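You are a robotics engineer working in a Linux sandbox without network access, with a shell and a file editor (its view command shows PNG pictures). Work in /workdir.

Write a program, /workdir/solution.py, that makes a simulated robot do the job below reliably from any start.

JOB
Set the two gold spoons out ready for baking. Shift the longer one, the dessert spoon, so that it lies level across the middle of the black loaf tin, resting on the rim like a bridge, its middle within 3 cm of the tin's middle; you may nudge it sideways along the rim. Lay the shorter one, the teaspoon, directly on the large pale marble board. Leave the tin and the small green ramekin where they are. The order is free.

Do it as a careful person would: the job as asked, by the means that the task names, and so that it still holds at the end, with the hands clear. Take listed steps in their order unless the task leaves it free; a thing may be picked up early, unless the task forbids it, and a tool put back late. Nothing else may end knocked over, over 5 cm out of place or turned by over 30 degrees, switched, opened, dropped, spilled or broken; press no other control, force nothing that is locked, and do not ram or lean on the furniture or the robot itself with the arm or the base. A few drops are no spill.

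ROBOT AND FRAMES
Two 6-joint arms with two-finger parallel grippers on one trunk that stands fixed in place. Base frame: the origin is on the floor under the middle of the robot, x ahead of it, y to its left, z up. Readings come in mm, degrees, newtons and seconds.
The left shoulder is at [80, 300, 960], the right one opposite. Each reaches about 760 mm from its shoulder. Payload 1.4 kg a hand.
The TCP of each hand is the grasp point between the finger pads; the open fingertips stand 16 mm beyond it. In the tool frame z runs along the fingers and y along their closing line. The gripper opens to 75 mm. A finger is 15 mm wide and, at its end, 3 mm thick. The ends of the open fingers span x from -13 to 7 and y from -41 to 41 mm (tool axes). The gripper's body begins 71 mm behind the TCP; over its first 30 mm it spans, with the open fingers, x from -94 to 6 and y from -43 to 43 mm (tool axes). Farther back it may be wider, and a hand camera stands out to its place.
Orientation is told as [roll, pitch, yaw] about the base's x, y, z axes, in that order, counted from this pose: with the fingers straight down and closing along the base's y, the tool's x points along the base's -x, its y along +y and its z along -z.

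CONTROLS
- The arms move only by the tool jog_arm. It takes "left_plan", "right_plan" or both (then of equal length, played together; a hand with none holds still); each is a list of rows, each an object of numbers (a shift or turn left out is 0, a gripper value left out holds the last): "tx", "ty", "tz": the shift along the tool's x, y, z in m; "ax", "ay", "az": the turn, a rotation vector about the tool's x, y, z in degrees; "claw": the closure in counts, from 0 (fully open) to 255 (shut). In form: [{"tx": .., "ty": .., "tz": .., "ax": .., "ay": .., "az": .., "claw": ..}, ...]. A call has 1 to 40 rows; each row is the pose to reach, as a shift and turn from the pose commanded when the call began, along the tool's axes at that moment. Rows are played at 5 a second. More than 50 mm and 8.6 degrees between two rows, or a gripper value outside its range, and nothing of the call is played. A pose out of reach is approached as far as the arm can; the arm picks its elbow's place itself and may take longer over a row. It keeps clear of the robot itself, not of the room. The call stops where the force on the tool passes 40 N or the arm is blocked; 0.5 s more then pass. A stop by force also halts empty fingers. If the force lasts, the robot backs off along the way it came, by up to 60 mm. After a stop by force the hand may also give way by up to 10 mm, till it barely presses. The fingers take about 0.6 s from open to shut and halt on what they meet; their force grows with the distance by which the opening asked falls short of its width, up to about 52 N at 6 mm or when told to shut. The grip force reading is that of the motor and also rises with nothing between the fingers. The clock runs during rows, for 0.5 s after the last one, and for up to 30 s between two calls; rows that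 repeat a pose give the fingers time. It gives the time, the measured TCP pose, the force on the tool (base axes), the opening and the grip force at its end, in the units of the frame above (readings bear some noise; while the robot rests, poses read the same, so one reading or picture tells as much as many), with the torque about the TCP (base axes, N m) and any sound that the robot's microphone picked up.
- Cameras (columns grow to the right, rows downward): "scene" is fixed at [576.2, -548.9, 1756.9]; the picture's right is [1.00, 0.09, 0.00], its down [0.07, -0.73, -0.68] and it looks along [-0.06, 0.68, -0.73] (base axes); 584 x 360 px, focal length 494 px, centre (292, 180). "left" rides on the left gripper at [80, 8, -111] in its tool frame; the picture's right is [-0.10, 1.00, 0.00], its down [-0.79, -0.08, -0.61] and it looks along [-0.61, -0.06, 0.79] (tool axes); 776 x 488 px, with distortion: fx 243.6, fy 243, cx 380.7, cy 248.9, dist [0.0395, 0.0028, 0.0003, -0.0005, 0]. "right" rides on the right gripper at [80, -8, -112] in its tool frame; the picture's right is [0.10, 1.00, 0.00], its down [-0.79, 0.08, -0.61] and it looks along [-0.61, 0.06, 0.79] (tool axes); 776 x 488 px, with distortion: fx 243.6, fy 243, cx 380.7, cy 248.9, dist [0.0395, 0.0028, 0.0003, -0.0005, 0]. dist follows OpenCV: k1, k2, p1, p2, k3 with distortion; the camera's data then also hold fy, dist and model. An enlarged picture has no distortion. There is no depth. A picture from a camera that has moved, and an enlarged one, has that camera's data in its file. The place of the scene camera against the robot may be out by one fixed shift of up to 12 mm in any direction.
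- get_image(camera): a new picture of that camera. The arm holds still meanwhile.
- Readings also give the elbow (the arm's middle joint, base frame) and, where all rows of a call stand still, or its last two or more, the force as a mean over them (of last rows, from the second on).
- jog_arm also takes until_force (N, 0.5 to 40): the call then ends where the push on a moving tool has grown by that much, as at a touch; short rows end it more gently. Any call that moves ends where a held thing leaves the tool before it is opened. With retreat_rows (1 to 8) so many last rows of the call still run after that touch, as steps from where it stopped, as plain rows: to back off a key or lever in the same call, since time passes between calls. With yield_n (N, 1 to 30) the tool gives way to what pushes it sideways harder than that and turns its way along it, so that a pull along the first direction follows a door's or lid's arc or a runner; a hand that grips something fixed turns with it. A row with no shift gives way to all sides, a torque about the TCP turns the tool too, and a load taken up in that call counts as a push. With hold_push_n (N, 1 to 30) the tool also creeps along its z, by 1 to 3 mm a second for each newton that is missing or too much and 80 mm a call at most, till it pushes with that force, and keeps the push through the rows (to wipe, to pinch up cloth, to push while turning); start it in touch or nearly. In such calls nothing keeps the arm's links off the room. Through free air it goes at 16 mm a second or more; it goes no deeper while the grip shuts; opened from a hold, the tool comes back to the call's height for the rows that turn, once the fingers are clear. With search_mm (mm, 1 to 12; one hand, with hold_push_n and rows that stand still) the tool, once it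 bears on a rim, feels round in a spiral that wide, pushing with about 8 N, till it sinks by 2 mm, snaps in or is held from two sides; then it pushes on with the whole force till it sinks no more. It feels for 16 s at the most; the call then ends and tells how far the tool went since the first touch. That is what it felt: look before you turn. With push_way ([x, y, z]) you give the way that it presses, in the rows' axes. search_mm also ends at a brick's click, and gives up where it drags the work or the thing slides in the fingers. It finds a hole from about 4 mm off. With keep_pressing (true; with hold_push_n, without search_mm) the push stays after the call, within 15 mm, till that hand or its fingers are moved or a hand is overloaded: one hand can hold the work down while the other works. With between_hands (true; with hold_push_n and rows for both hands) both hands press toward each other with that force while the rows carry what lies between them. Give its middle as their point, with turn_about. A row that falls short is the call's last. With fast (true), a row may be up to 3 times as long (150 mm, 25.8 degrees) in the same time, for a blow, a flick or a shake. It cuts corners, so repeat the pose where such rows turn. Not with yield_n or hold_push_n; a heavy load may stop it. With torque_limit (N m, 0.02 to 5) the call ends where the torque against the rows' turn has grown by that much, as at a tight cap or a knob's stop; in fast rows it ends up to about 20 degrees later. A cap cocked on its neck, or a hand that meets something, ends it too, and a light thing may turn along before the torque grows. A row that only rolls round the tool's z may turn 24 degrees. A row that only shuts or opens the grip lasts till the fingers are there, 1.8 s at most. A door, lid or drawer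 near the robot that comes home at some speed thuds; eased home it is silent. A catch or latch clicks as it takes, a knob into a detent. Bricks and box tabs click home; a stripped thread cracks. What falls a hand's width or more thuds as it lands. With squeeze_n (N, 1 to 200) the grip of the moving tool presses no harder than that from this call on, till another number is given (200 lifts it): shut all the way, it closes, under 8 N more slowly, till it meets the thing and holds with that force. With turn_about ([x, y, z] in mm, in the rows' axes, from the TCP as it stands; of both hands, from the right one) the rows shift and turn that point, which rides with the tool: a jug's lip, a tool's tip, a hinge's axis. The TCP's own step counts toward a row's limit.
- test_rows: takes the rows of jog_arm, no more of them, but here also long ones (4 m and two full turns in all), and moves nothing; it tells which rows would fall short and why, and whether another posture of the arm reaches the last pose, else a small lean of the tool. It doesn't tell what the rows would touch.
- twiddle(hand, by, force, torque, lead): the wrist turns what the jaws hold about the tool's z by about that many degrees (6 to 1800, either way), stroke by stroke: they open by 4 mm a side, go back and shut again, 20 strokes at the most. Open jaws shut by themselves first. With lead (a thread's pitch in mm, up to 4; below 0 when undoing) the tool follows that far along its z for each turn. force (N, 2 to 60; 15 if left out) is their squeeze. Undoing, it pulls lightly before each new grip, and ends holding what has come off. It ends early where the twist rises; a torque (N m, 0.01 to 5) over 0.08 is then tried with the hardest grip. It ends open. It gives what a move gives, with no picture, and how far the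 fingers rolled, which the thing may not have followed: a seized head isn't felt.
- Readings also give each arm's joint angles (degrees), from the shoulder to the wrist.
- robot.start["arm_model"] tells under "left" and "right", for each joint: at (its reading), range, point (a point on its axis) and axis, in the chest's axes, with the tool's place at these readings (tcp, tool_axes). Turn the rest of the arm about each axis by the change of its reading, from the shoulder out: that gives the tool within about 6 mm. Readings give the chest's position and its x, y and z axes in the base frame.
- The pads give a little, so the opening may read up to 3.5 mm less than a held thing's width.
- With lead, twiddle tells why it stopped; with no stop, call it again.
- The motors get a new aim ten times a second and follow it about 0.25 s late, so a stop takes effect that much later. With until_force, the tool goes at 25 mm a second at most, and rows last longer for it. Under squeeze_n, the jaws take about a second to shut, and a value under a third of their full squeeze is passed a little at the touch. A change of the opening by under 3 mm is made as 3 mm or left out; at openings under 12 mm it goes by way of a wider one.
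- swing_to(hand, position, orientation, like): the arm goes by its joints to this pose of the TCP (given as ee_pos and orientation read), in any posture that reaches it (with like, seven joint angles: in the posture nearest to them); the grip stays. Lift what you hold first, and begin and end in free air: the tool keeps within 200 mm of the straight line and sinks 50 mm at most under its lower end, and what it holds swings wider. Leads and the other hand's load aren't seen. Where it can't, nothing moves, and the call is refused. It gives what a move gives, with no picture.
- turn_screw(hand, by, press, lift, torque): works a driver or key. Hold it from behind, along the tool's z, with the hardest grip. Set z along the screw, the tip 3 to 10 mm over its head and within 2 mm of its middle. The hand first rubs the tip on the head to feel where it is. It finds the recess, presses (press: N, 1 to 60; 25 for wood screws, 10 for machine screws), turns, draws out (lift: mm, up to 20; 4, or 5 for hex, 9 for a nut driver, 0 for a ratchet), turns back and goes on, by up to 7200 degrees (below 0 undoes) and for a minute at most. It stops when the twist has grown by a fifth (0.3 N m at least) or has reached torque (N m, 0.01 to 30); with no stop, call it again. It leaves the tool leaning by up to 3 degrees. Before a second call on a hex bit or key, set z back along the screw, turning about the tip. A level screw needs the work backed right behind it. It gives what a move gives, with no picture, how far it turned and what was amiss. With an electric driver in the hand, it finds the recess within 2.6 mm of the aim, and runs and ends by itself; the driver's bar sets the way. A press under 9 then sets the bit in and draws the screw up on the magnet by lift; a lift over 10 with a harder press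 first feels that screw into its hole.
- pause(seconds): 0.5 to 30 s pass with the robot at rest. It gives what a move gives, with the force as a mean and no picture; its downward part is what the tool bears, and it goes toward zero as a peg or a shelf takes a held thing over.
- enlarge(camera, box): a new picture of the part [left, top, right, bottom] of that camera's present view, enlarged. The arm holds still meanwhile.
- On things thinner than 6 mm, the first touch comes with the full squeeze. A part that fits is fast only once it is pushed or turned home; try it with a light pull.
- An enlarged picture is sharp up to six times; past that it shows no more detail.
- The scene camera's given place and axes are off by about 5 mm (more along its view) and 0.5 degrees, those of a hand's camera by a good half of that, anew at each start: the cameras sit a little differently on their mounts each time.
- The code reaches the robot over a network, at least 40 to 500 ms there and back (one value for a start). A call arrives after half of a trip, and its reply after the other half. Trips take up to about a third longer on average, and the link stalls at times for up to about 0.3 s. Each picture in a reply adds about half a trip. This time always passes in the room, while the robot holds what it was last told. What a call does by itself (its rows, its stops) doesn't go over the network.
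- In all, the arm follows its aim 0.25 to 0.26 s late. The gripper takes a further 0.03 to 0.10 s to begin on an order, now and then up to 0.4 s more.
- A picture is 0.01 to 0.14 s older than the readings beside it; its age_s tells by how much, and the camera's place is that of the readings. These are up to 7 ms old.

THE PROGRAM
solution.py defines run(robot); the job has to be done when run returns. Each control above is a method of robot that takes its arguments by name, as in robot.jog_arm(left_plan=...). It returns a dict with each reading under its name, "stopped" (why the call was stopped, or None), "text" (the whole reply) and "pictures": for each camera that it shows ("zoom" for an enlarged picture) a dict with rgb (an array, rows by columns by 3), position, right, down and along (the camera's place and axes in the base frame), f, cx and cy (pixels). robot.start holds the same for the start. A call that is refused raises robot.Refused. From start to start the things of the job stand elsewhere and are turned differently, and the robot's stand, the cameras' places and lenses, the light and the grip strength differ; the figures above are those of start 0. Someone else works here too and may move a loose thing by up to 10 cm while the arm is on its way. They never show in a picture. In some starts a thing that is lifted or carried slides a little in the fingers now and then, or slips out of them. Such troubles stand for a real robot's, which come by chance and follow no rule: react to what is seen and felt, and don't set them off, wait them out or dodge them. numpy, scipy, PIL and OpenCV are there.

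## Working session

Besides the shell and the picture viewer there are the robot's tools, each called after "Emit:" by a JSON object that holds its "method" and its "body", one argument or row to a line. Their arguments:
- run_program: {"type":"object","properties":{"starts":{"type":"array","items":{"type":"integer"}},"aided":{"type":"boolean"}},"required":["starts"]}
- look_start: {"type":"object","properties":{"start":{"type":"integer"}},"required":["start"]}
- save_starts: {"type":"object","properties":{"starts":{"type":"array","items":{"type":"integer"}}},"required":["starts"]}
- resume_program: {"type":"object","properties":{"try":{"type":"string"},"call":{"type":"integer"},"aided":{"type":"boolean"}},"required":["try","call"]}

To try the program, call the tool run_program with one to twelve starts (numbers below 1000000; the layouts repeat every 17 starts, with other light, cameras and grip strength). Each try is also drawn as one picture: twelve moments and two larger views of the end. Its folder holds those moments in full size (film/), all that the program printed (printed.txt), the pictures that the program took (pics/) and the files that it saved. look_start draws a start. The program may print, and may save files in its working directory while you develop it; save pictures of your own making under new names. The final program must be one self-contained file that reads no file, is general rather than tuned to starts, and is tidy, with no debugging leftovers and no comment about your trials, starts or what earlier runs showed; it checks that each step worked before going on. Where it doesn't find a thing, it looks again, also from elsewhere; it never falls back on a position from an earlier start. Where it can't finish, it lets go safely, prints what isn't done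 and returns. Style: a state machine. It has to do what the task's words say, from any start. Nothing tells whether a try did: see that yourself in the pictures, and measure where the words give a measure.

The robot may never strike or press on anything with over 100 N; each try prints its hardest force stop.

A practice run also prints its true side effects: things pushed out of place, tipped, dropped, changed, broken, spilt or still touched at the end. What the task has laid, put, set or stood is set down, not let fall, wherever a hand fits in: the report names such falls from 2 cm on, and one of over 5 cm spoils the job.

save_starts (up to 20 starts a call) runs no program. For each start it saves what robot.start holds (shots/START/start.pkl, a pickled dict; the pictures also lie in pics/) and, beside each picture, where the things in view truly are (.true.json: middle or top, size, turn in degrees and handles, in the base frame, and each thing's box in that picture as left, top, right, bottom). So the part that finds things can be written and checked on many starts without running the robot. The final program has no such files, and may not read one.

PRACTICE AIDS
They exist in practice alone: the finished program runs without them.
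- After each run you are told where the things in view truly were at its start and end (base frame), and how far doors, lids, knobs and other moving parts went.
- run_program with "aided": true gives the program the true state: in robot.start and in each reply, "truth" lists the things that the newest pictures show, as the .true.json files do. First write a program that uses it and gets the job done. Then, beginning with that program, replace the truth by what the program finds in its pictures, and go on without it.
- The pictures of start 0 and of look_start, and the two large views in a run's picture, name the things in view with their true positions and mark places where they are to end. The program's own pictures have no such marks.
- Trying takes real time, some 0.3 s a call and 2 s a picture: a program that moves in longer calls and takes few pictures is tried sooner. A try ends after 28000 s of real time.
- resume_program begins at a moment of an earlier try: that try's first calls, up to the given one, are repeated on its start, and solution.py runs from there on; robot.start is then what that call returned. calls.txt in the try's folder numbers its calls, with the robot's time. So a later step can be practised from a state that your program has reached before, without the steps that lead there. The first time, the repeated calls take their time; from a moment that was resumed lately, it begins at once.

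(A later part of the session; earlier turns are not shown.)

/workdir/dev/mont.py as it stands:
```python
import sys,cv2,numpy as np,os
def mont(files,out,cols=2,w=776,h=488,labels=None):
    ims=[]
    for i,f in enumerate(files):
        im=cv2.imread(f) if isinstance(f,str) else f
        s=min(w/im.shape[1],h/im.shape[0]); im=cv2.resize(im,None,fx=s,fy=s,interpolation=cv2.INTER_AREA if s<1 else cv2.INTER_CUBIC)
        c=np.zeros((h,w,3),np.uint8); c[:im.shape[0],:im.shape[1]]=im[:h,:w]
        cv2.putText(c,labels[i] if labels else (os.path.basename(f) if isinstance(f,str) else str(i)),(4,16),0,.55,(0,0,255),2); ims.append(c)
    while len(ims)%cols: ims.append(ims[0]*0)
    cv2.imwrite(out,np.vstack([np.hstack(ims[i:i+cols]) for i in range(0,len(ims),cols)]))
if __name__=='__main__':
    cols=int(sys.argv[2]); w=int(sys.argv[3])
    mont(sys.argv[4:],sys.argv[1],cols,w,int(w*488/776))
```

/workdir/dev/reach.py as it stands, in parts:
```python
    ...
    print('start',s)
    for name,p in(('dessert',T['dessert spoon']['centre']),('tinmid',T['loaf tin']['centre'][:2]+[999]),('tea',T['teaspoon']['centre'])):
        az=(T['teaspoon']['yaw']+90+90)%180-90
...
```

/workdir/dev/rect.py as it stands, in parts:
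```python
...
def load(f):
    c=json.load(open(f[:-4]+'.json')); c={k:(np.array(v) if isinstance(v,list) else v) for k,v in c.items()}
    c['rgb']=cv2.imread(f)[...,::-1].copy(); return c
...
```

View /tmp/a.png

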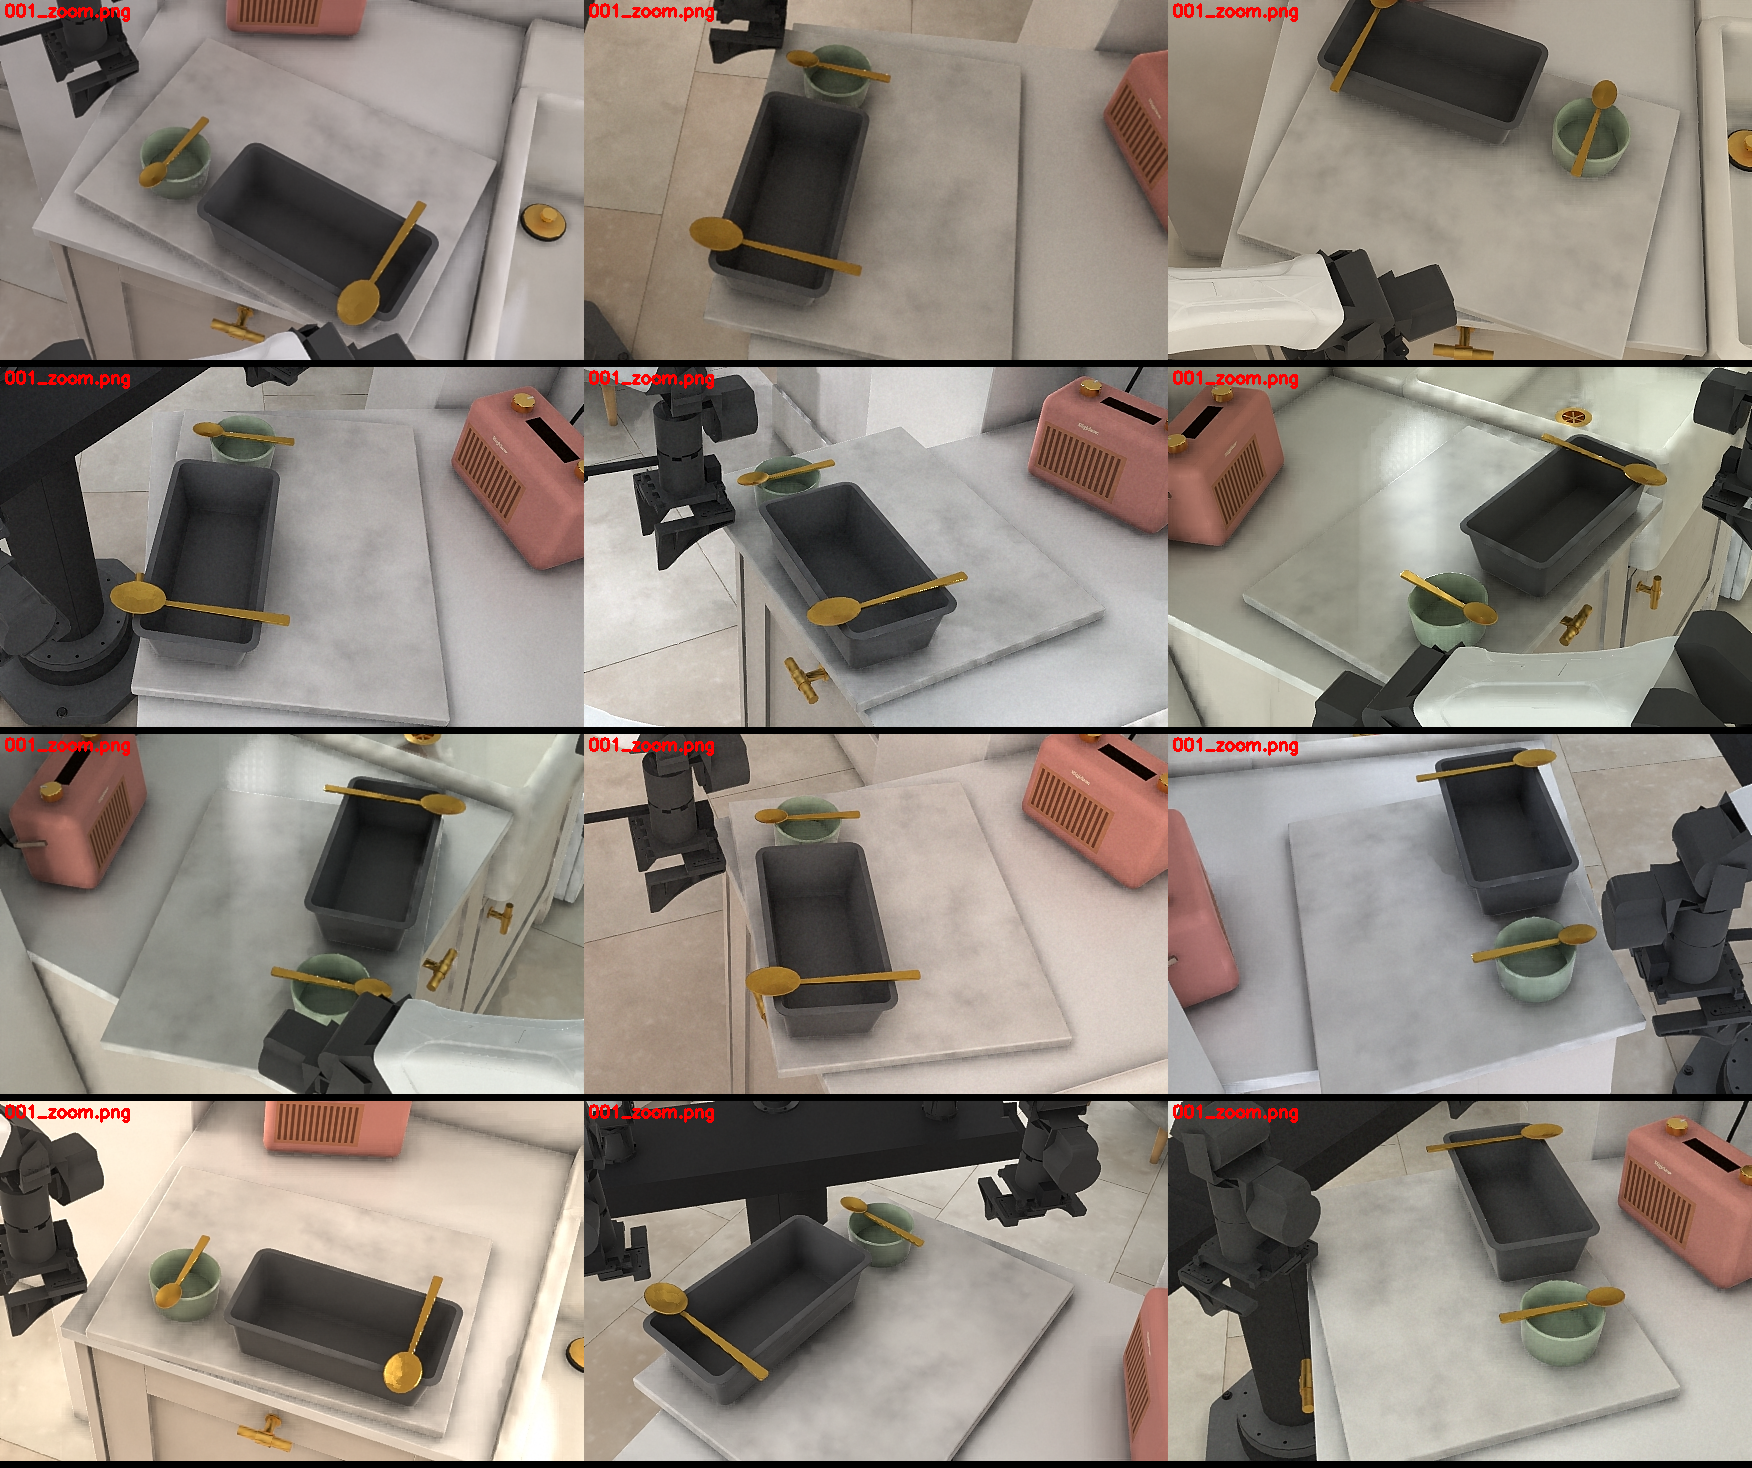

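```bash
cd /workdir/dev; cat > p1_geom.py <<'EOF'
"""Set two spoons out for baking: the dessert spoon across the middle of the loaf
tin, the teaspoon on the marble board.

The scene camera finds the things by fitting their outlines. Each hand then locates
itself against those things with its own camera, since the arm's readings are too
coarse for a 3 mm handle. Lengths are in mm, angles in radians, poses are 4 x 4.
"""
import enum
import itertools
from dataclasses import dataclass, field

import cv2
import numpy as np
from scipy.ndimage import gaussian_filter1d, map_coordinates, maximum_filter
from scipy.spatial import ConvexHull
from scipy.spatial.transform import Rotation

DEG = np.pi / 180
UP = np.array([0.0, 0.0, 1.0])
FINGERS_DOWN = np.diag([-1.0, 1.0, -1.0])

TIN_LENGTH, TIN_WIDTH, TIN_HEIGHT, TIN_RIM = 250.0, 130.0, 70.0, 8.0
RAMEKIN_RADIUS, RAMEKIN_HEIGHT, RAMEKIN_WALL = 42.0, 42.0, 4.0
BOARD_LENGTH, BOARD_WIDTH, BOARD_THICKNESS = 440.0, 330.0, 16.0
HANDLE_THICKNESS, BOWL_HEIGHT = 3.0, 7.0
FULL_OPENING = 75.0


# --------------------------------------------------------------------------- geometry

def turn(vector):
    """Rotation matrices from rotation vectors."""
    return Rotation.from_rotvec(vector).as_matrix()


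def turn_vector(rotation):
    return Rotation.from_matrix(rotation).as_rotvec()


def pose_of(position, rotation=np.eye(3)):
    position, rotation = np.asarray(position, float), np.asarray(rotation, float)
    pose = np.zeros(np.broadcast_shapes(position.shape[:-1], rotation.shape[:-2]) + (4, 4))
    pose[..., :3, :3], pose[..., :3, 3], pose[..., 3, 3] = rotation, position, 1
    return pose


def flat_pose(position, yaw):
    return pose_of(position, turn(np.multiply.outer(yaw, UP)))


def shifted(pose, shift):
    return pose_of(pose[..., :3, 3] + shift, pose[..., :3, :3])


def inverse(pose):
    return np.linalg.inv(pose)


def apply(pose, points):
    """Points (n x 3) under one pose, or under each of a stack of poses."""
    return points @ np.swapaxes(pose[..., :3, :3], -1, -2) + pose[..., None, :3, 3]


def difference(pose, origin):
    """Shift and rotation vector, in base axes, that lead from origin to pose."""
    return np.r_[pose[:3, 3] - origin[:3, 3], turn_vector(pose[:3, :3] @ origin[:3, :3].T)]


def stepped(pose, step):
    """The pose after a shift and a turn about its own origin, both in base axes."""
    return pose_of(pose[:3, 3] + step[..., :3], turn(step[..., 3:]) @ pose[:3, :3])


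def yaw_of(pose):
    return np.arctan2(pose[..., 1, 0], pose[..., 0, 0])


def wrapped(angle, period=2 * np.pi):
    return (angle + period / 2) % period - period / 2


def unit(vectors):
    return vectors / np.maximum(np.linalg.norm(vectors, axis=-1, keepdims=True), 1e-9)


def ellipse(half_x, half_y, z, centre_x=0.0, count=28):
    angle = np.arange(count) * 2 * np.pi / count
    return np.c_[centre_x + half_x * np.cos(angle), half_y * np.sin(angle), np.full(count, z)]


def rounded_rectangle(length, width, radius, z):
    ring = ellipse(radius, radius, 0, count=16) @ turn(UP * np.pi / 16).T
    return ring + np.sign(ring) * [length / 2 - radius, width / 2 - radius, 0] + z * UP


def corners(xs, ys, zs):
    return np.array(list(itertools.product(xs, ys, zs)), float)


class Convex:
    """A convex part. A hollow one is open at its top face."""

    def __init__(self, *clouds, hollow=False):
        points = np.vstack(clouds)
        hull = ConvexHull(points)
        self.hollow = hollow
        self.points = points[hull.vertices]
        self.facets = hull.equations
        self.planes = np.unique(hull.equations.round(5), axis=0)
        pairs = [(i, j) for i, row in enumerate(hull.neighbors) for j in row if i < j]
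        self.edge_facets = np.array(pairs)
        self.edges = np.array([points[np.intersect1d(hull.simplices[i], hull.simplices[j])]
                               for i, j in pairs])

    def outline(self, eye):
        """The edges that bound the part as seen from eye."""
        facing = (self.facets[:, :3] @ eye + self.facets[:, 3] > 0)[self.edge_facets]
        return self.edges[facing[:, 0] != facing[:, 1]]

    def blocks(self, eye, targets, reach):
        """Which lines of sight meet the part within reach times the way to their target."""
        rate = (targets - eye) @ self.planes[:, :3].T
        rate[np.abs(rate) < 1e-9] = 1e-9
        time = -(self.planes[:, :3] @ eye + self.planes[:, 3]) / rate
        entries = np.where(rate < 0, time, -np.inf)
        enter, leave = entries.max(1), np.where(rate > 0, time, np.inf).min(1)
        met = (enter < leave) & (enter < reach) & (leave > 0)
        if self.hollow:
            met &= ~((self.planes[entries.argmax(1), 2] > 0.99) & (leave > reach))
        return met


@dataclass(eq=False)
class Body:
    """Something with a pose: a thing, a hand, or the stand of a camera."""
    name: str
    colour: str = "dark"
    parts: list = field(default_factory=list)
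    pose: np.ndarray = field(default_factory=lambda: np.eye(4))

    @property
    def position(self):
        return self.pose[:3, 3]


class Spoon(Body):
    """The origin lies under the spoon's middle; x runs from the bowl to the handle's end."""

    def __init__(self, name, length, bowl_length, bowl_width, end_width):
        self.length, self.bowl_width, self.end_width = length, bowl_width, end_width
        self.neck = bowl_length - length / 2
        rings = [ellipse(bowl_length / 2 * size, bowl_width / 2 * size, z, self.neck - bowl_length / 2, 20)
                 for size, z in ((1, BOWL_HEIGHT), (0.97, 5.2), (0.75, 2.2), (0.3, 0.0))]
        ends = [corners([x], [-self.width_at(x) / 2, self.width_at(x) / 2], [0, HANDLE_THICKNESS])
                for x in (self.neck, length / 2)]
        super().__init__(name, "gold", [Convex(*rings), Convex(*ends)])

    def width_at(self, x):
        return np.interp(x, [self.neck, self.length / 2], [6.0, self.end_width])


def make_tin():
    """The origin lies under the tin's middle; x runs along it."""
    rim = [rounded_rectangle(TIN_LENGTH, TIN_WIDTH, 18, z) for z in (TIN_HEIGHT, TIN_HEIGHT - 2)]
    wall = [rounded_rectangle(238, 118, 13, TIN_HEIGHT), rounded_rectangle(222, 102, 13, 3)]
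    return Body("loaf tin", "dark", [Convex(*rim, hollow=True), Convex(*wall, hollow=True)])


def make_ramekin():
    rings = [ellipse(radius, radius, z) for radius, z in ((RAMEKIN_RADIUS, RAMEKIN_HEIGHT), (39, 3))]
    return Body("ramekin", "green", [Convex(*rings, hollow=True)])


def gripper_parts(opening, camera_y):
    """Fingertips, finger roots, body, motor, camera stalk and camera, in the tool frame."""
    def section(sign, z, x_from, thickness, relief):
        return corners([x_from, 6.5], sign * (opening / 2 + np.array([relief, thickness])), [z])

    tip, waist, root = (16, -5.5, 3, 0), (-12, -31, 7.5, 0), (-52, -68, 26, 0)
    fingers = [Convex(section(sign, *a), section(sign, *b))
               for a, b in ((tip, waist), (waist, root)) for sign in (-1, 1)]
    half = max(48, opening / 2 + 27)
    return fingers + [
        Convex(corners([-94, 6.5], [-half, half], [-87, -52])),
        Convex(ellipse(30, 30, -87, -44, 12), ellipse(30, 30, -195, -44, 12)),
        Convex(corners([-16, 76], [camera_y - 5, camera_y + 5], [-126, -114])),
        Convex(corners([72, 102], [camera_y - 13, camera_y + 13], [-135, -105]))]

EOF
cat > p2_vision.py <<'EOF'

# ----------------------------------------------------------------------------- vision

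class View:
    """One picture, from a camera that sits at `mount` on the body `rig`."""

    def __init__(self, picture, rig, mount):
        self.rig, self.mount = rig, mount
        self.focal = np.array([picture["f"], picture.get("fy", picture["f"])], float)
        self.centre = np.array([picture["cx"], picture["cy"]], float)
        self.distortion = np.asarray(picture.get("dist", np.zeros(5)), float)
        self.rgb = picture["rgb"]
        self.size = np.array(self.rgb.shape[1::-1])
        self.channels = self._colour_channels()

    def _colour_channels(self):
        """How gold, green and dark each pixel is, whatever the light; about 1 on such a thing."""
        log = np.log(cv2.GaussianBlur(self.rgb.astype(np.float32), (0, 0), 0.6) + 12)
        red, blue = log[..., 0] - log[..., 1], log[..., 2] - log[..., 1]
        bright = (self.rgb[..., 1] >= np.percentile(self.rgb[..., 1], 55)) & (np.abs(blue) < 0.3)
        red, blue = red - np.median(red[bright]), blue - np.median(blue[bright])
        gold = np.minimum(-blue, 2 * red - blue) - 2 * np.maximum(red - 0.35, 0)
        return {"gold": np.clip(gold / 0.9, 0, 1),
                "green": np.clip(np.minimum(-red, 0.03 - blue) / 0.1, 0, 1) * (gold < 0.35),
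                "dark": (np.median(log[..., 1][bright]) - log[..., 1]) / 0.7}

    @property
    def camera(self):
        return self.rig.pose @ self.mount

    @property
    def eye(self):
        return self.camera[:3, 3]

    def _local(self, points):
        camera = self.camera
        return (points - camera[:3, 3]) @ camera[:3, :3]

    def project(self, points):
        local = self._local(points)
        x, y = np.moveaxis(local[..., :2] / np.maximum(local[..., 2:], 1.0), -1, 0)
        k1, k2, p1, p2, k3 = self.distortion
        r2 = np.minimum(x * x + y * y, 9.0)
        radial = 1 + r2 * (k1 + r2 * (k2 + r2 * k3))
        return self.centre + self.focal * np.stack([x * radial + 2 * p1 * x * y + p2 * (r2 + 2 * x * x),
                                                    y * radial + 2 * p2 * x * y + p1 * (r2 + 2 * y * y)], -1)

    def frames(self, points, margin=4):
        pixels = self.project(points)
        inside = (pixels > margin) & (pixels < self.size - 1 - margin)
        return inside.all(-1) & (self._local(points)[..., 2] > 15)

    def sample(self, colour, pixels):
        return map_coordinates(self.channels[colour], np.moveaxis(pixels[..., ::-1], -1, 0) - PIXEL_MIDDLE,
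                               order=1, mode="nearest")

    def on_plane(self, pixels, z):
        """Where the lines of sight through undistorted pixels meet the level z."""
        rays = np.c_[(pixels - self.centre) / self.focal, np.ones(len(pixels))] @ self.camera[:3, :3].T
        return self.eye + rays * ((z - self.eye[2]) / rays[:, 2:])


PIXEL_MIDDLE = 0.5


def camera_pose(picture):
    axes = np.column_stack([picture["right"], picture["down"], picture["along"]])
    return pose_of(picture["position"], Rotation.from_matrix(axes).as_matrix())


@dataclass
class Outline:
    """Points on a body's visible outline in one view, and the edges found near them."""
    view: View
    body: Body
    points: np.ndarray
    normals: np.ndarray
    edges: np.ndarray = None
    weights: np.ndarray = None

    def misses(self):
        pixels = self.view.project(apply(self.body.pose, self.points))
        return ((pixels - self.edges) * self.normals).sum(1)


def visible_outline(view, body, others, spacing=4.0):
    """Samples the outline wherever nothing hides it and nothing of its colour lies behind."""
    eye = apply(inverse(body.pose), view.eye[None])[0]
    points, outward = [], []
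    for part in body.parts:
        edges = part.outline(eye)
        along, sight = edges[:, 1] - edges[:, 0], edges.mean(1) - eye
        side = unit(np.cross(along, sight))
        side *= np.sign(((edges[:, 0] - part.points.mean(0)) * side).sum(1))[:, None]
        angle = np.linalg.norm(unit(edges[:, 1] - eye) - unit(edges[:, 0] - eye), axis=1)
        ends = np.r_[0, np.cumsum(angle * view.focal[0])]
        places = np.arange(spacing / 2, ends[-1], max(spacing, ends[-1] / 220))
        index = np.searchsorted(ends, places) - 1
        share = (places - ends[index]) / (ends[index + 1] - ends[index])
        points.append(edges[index, 0] + along[index] * share[:, None])
        outward.append(side[index])
    points, outward = np.vstack(points), np.vstack(outward) @ body.pose[:3, :3].T
    world = apply(body.pose, points)
    pixel = np.linalg.norm(world - view.eye, axis=1, keepdims=True) / view.focal[0]
    keep = view.frames(world) & (world[:, 2] > body.position[2] + FOOT_SHADOW.get(body.name, -np.inf))
    for other in {body, *others}:
        back = inverse(other.pose)
        other_eye = apply(back, view.eye[None])[0]
        reach = np.inf if other.colour == body.colour else 0.99
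        for offset in (2.5,) if other is body else (-3.0, 3.0):
            targets = apply(back, world + outward * pixel * offset)
            for part in other.parts:
                keep[keep] = ~part.blocks(other_eye, targets[keep], reach)
    world, outward = world[keep], outward[keep]
    tangent = view.project(world + 0.05 * unit(np.cross(outward, world - view.eye))) - view.project(world)
    normals = unit(np.c_[-tangent[:, 1], tangent[:, 0]])
    normals *= np.sign(((view.project(world + 0.05 * outward) - view.project(world)) * normals).sum(1))[:, None]
    return Outline(view, body, points[keep], normals)


FOOT_SHADOW = {"loaf tin": 12.0, "ramekin": 8.0}


def find_edges(outline, search):
    """Looks up to `search` pixels along each normal for the place where the body's colour ends."""
    view, normals = outline.view, outline.normals
    pixels = view.project(apply(outline.body.pose, outline.points))
    offsets = np.arange(-search - 4, search + 4.1, 0.5)
    line = pixels[:, None] + offsets[:, None] * normals[:, None]
    tangents = normals[:, None, ::-1] * [1, -1]
    profile = np.mean([view.sample(outline.body.colour, line + side * tangents) for side in (-1.5, 0, 1.5)], 0)
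    drop = -gaussian_filter1d(profile, 2.0, axis=1, order=1, mode="nearest") * 7
    nearness = np.exp(-0.5 * (offsets / search) ** 2) * (np.abs(offsets) <= search)
    peaks = (drop >= np.roll(drop, 1, 1)) & (drop >= np.roll(drop, -1, 1))
    best = np.clip((drop * peaks * nearness).argmax(1), 1, len(offsets) - 2)
    before, peak, after = (drop[np.arange(len(best)), best + k] for k in (-1, 0, 1))
    offset = offsets[best] + np.clip(0.25 * (before - after) / np.minimum(before - 2 * peak + after, -1e-6), -0.5, 0.5)
    outline.edges = pixels + offset[:, None] * normals
    outline.weights = np.clip((peak - 0.12) / 0.3, 0, 1) * (np.abs(offset) <= search)
    return outline


def fit(sightings, freedom, searches):
    """Moves bodies until their outlines lie on the edges in the pictures.

    sightings: (view, body, bodies that may hide it). freedom: for each body that may
    move, how far (three shifts, three turns) it is likely to. Returns the share of
    each sighting's outline that agrees, and the number of its points.
    """
    bodies = list(freedom)
    origins = [body.pose for body in bodies]
    stiffness = np.concatenate([1 / np.maximum(freedom[body], 1e-6) ** 2 for body in bodies])
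    for search in searches:
        outlines = [find_edges(visible_outline(*sighting), search) for sighting in sightings]
        for tolerance in (search, search / 2, search / 3):
            normal = np.diag(stiffness)
            gradient = stiffness * np.concatenate([difference(b.pose, o) for b, o in zip(bodies, origins)])
            for outline in outlines:
                world, miss = apply(outline.body.pose, outline.points), outline.misses()
                pixels = outline.view.project(world)
                slope = np.stack([((outline.view.project(world + 0.01 * axis) - pixels) * outline.normals).sum(1)
                                  for axis in np.eye(3)], 1) / 0.01
                jacobian = np.zeros((len(world), 6 * len(bodies)))
                for k, body in enumerate(bodies):
                    sign = int(body is outline.body) - int(body is outline.view.rig)
                    jacobian[:, 6 * k:6 * k + 6] = sign * np.c_[slope, np.cross(world - body.position, slope)]
                scale = max(tolerance, 1.2)
                weights = outline.weights / (1 + (miss / scale) ** 2) ** 2 / (2 * scale) ** 2
                normal += jacobian.T @ (jacobian * weights[:, None])
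                gradient += jacobian.T @ (miss * weights)
            for body, step in zip(bodies, np.linalg.solve(normal, -gradient).reshape(-1, 6)):
                body.pose = stepped(body.pose, step)
    return [agreement(*sighting) for sighting in sightings]


def agreement(view, body, others):
    outline = find_edges(visible_outline(view, body, others), 4)
    good = (np.abs(outline.misses()) < 2) & (outline.weights > 0.1)
    return good.sum() / max(len(good), 1), len(good)


def freedom_of(xy=0.0, z=0.0, lean=0.0, yaw=0.0):
    return np.array([xy, xy, z, lean * DEG, lean * DEG, yaw * DEG])

EOF
cat > dbg.py <<'EOF'
def overlay(view,bodies,others=None,scale=1):
    im=cv2.resize(view.rgb[...,::-1].copy(),None,fx=scale,fy=scale,interpolation=cv2.INTER_CUBIC)
    for b in bodies:
        o=find_edges(visible_outline(view,b,bodies if others is None else others),4)
        if not len(o.points): continue
        px=view.project(apply(b.pose,o.points)); good=(np.abs(o.misses())<2)&(o.weights>.1)
        for p,g in zip(px,good):
            cv2.circle(im,(int((p[0]*scale-.5)*16),int((p[1]*scale-.5)*16)),14,(255,255,0) if g else (0,0,255),-1,cv2.LINE_AA,4)
    return im
EOF
cat > common.py <<'EOF'
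import pickle,json,sys,glob,os
D=os.path.dirname(os.path.abspath(__file__))
for f in sorted(glob.glob(D+'/p[0-9]_*.py'))+[D+'/dbg.py']: exec(compile(open(f).read(),f,'exec'))
from mont import mont
np.set_printoptions(precision=1,suppress=True,linewidth=200)
def read_pose(r,side): return pose_of(r[side+'_ee_pos'],Rotation.from_euler('xyz',r[side+'_orientation'],degrees=True).as_matrix()@FINGERS_DOWN)
def true_things(truth):
    T={o['name']:o for o in truth}
    tin,ram=make_tin(),make_ramekin(); d=Spoon('dessert spoon',184,57,37,11); t=Spoon('teaspoon',134,41.5,27,11)
    for b,dy in((tin,0),(ram,0),(d,-90),(t,-90)):
        o=T[b.name]; b.pose=flat_pose(o['centre'][:2]+[o['foot_top_z'][0]],(o['yaw']+dy)*DEG)
    return [tin,ram,d,t]
EOF
cat > t.py <<'EOF'
from common import *
ims=[]
for s in (2,3,5,8,9,10,11,12,15,16):
    L=pickle.load(open(f'../runs/005_start{s}/log.pkl','rb')); st=L[0][1]
    things=true_things(st['truth'])
    rig=Body('stand',pose=pose_of(things[0].position)); o=rig.pose
    vs=[View(r['pictures']['zoom'],rig,inverse(rig.pose)@camera_pose(r['pictures']['zoom'])) for t,r in L if t=='zoom']
    fit([(vs[0],b,things) for b in things],{rig:freedom_of(10,10,.5,.5)},(24,16,10,6,4))
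    P=[b.pose for b in things]
    fr={rig:freedom_of(10,10,.5,.5)}; fr.update({b:freedom_of(1,0,0,.5) for b in things})
    a=fit([(v,b,things) for v in vs[1:] for b in things],fr,(8,5,3,3))
    print(s,np.array(difference(rig.pose,o))*[1,1,1,57,57,57],[f'{x:.2f}/{n}' for x,n in a],[difference(b.pose,p)[:2] for b,p in zip(things,P)])
    if s in(2,8,12,16): ims+=[overlay(v,things,scale=1.5) for v in vs[1:]]
mont(ims,'/tmp/a.png',2,876,500)
EOF
time python3 t.py
```

```text
2 [-1.4  3.3 -2.4 -0.2  0.3 -0.4] ['0.85/185', '0.67/9', '0.89/139', '1.00/12', '0.89/63', '0.64/86', '0.00/0', '0.99/155'] [array([ 0. , -1.1]), array([0.3, 0.9]), array([-0.2,  0.2]), array([-0.2,  0. ])]
3 [-7.1 -0.3 -9.9  0.2  0.4 -0.6] ['0.88/145', '0.62/39', '0.93/110', '0.99/83', '0.96/25', '0.46/98', '0.00/0', '0.99/156'] [array([-0.3, -0.8]), array([0.5, 0.6]), array([0.2, 0.3]), array([-0.5,  0. ])]
5 [-3.6  1.9 -6.9 -0.1  0.2  0.4] ['0.76/132', '0.77/26', '0.98/126', '0.97/76', '0.74/81', '0.81/68', '0.00/0', '0.92/140'] [array([-0.1, -1.3]), array([0.5, 0.7]), array([-0.1,  0.6]), array([-0.3,  0. ])]
8 [ 6.9  2.2 -1.3 -0.5 -0.4 -0.3] ['0.85/110', '0.71/49', '0.99/102', '0.98/86', '0.44/16', '0.54/90', '0.00/0', '0.94/157'] [array([-0.6,  0.4]), array([ 0.5, -0.1]), array([ 0.1, -0.7]), array([-0. ,  0.4])]
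9 [-0.6  1.1 10.2 -0.5 -0.2 -0.2] ['0.89/149', '0.86/36', '0.96/110', '1.00/36', '0.43/28', '0.59/100', '0.00/0', '0.85/180'] [array([-0.6,  1. ]), array([ 0.4, -1.1]), array([ 0.2, -0.5]), array([-0. ,  0.5])]
10 [-3.6 -1.1 -6.2 -0.3 -0.   0.1] ['0.90/166', '0.70/10', '0.91/136', '0.00/0', '0.86/74', '0.69/81', '0.00/0', '0.95/150'] [array([-0.7, -1.6]), array([0.8, 0.9]), array([0. , 0.6]), array([-0.2,  0.1])]
11 [-20.1   5.4  -2.2  -0.2  -0.1  -0.7] ['0.91/132', '0.92/37', '1.00/107', '0.99/78', '0.09/11', '0.70/93', '0.00/0', '0.96/189'] [array([0.2, 0.9]), array([ 0. , -0.9]), array([ 0., -1.]), array([-0.2,  0.9])]
12 [ 0.7 10.5 -1.9 -0.1 -0.3  0.3] ['0.88/154', '0.74/50', '0.86/100', '1.00/68', '0.92/48', '0.61/94', '0.00/0', '0.97/129'] [array([ 0. , -0.8]), array([0.2, 0.6]), array([0. , 0.3]), array([-0.3, -0.2])]
15 [18.5  3.7  3.4 -0.  -0.1 -0.4] ['0.53/125', '0.79/38', '0.87/119', '0.99/76', '0.40/60', '0.66/67', '0.00/0', '0.95/141'] [array([ 1. , -0.6]), array([-0.3,  0.7]), array([-0.5,  0.2]), array([-0.2, -0.2])]
16 [ 1.5  0.3 -2.5  0.  -0.  -0.1] ['0.86/104', '0.82/39', '0.97/107', '1.00/96', '0.10/10', '0.67/90', '0.00/0', '1.00/187'] [array([ 0.3, -0.5]), array([-0.7,  0.3]), array([-0.2,  0.7]), array([ 0.7, -0.5])]
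real	0m6.059s
user	0m5.264s
sys	0m0.289s
```

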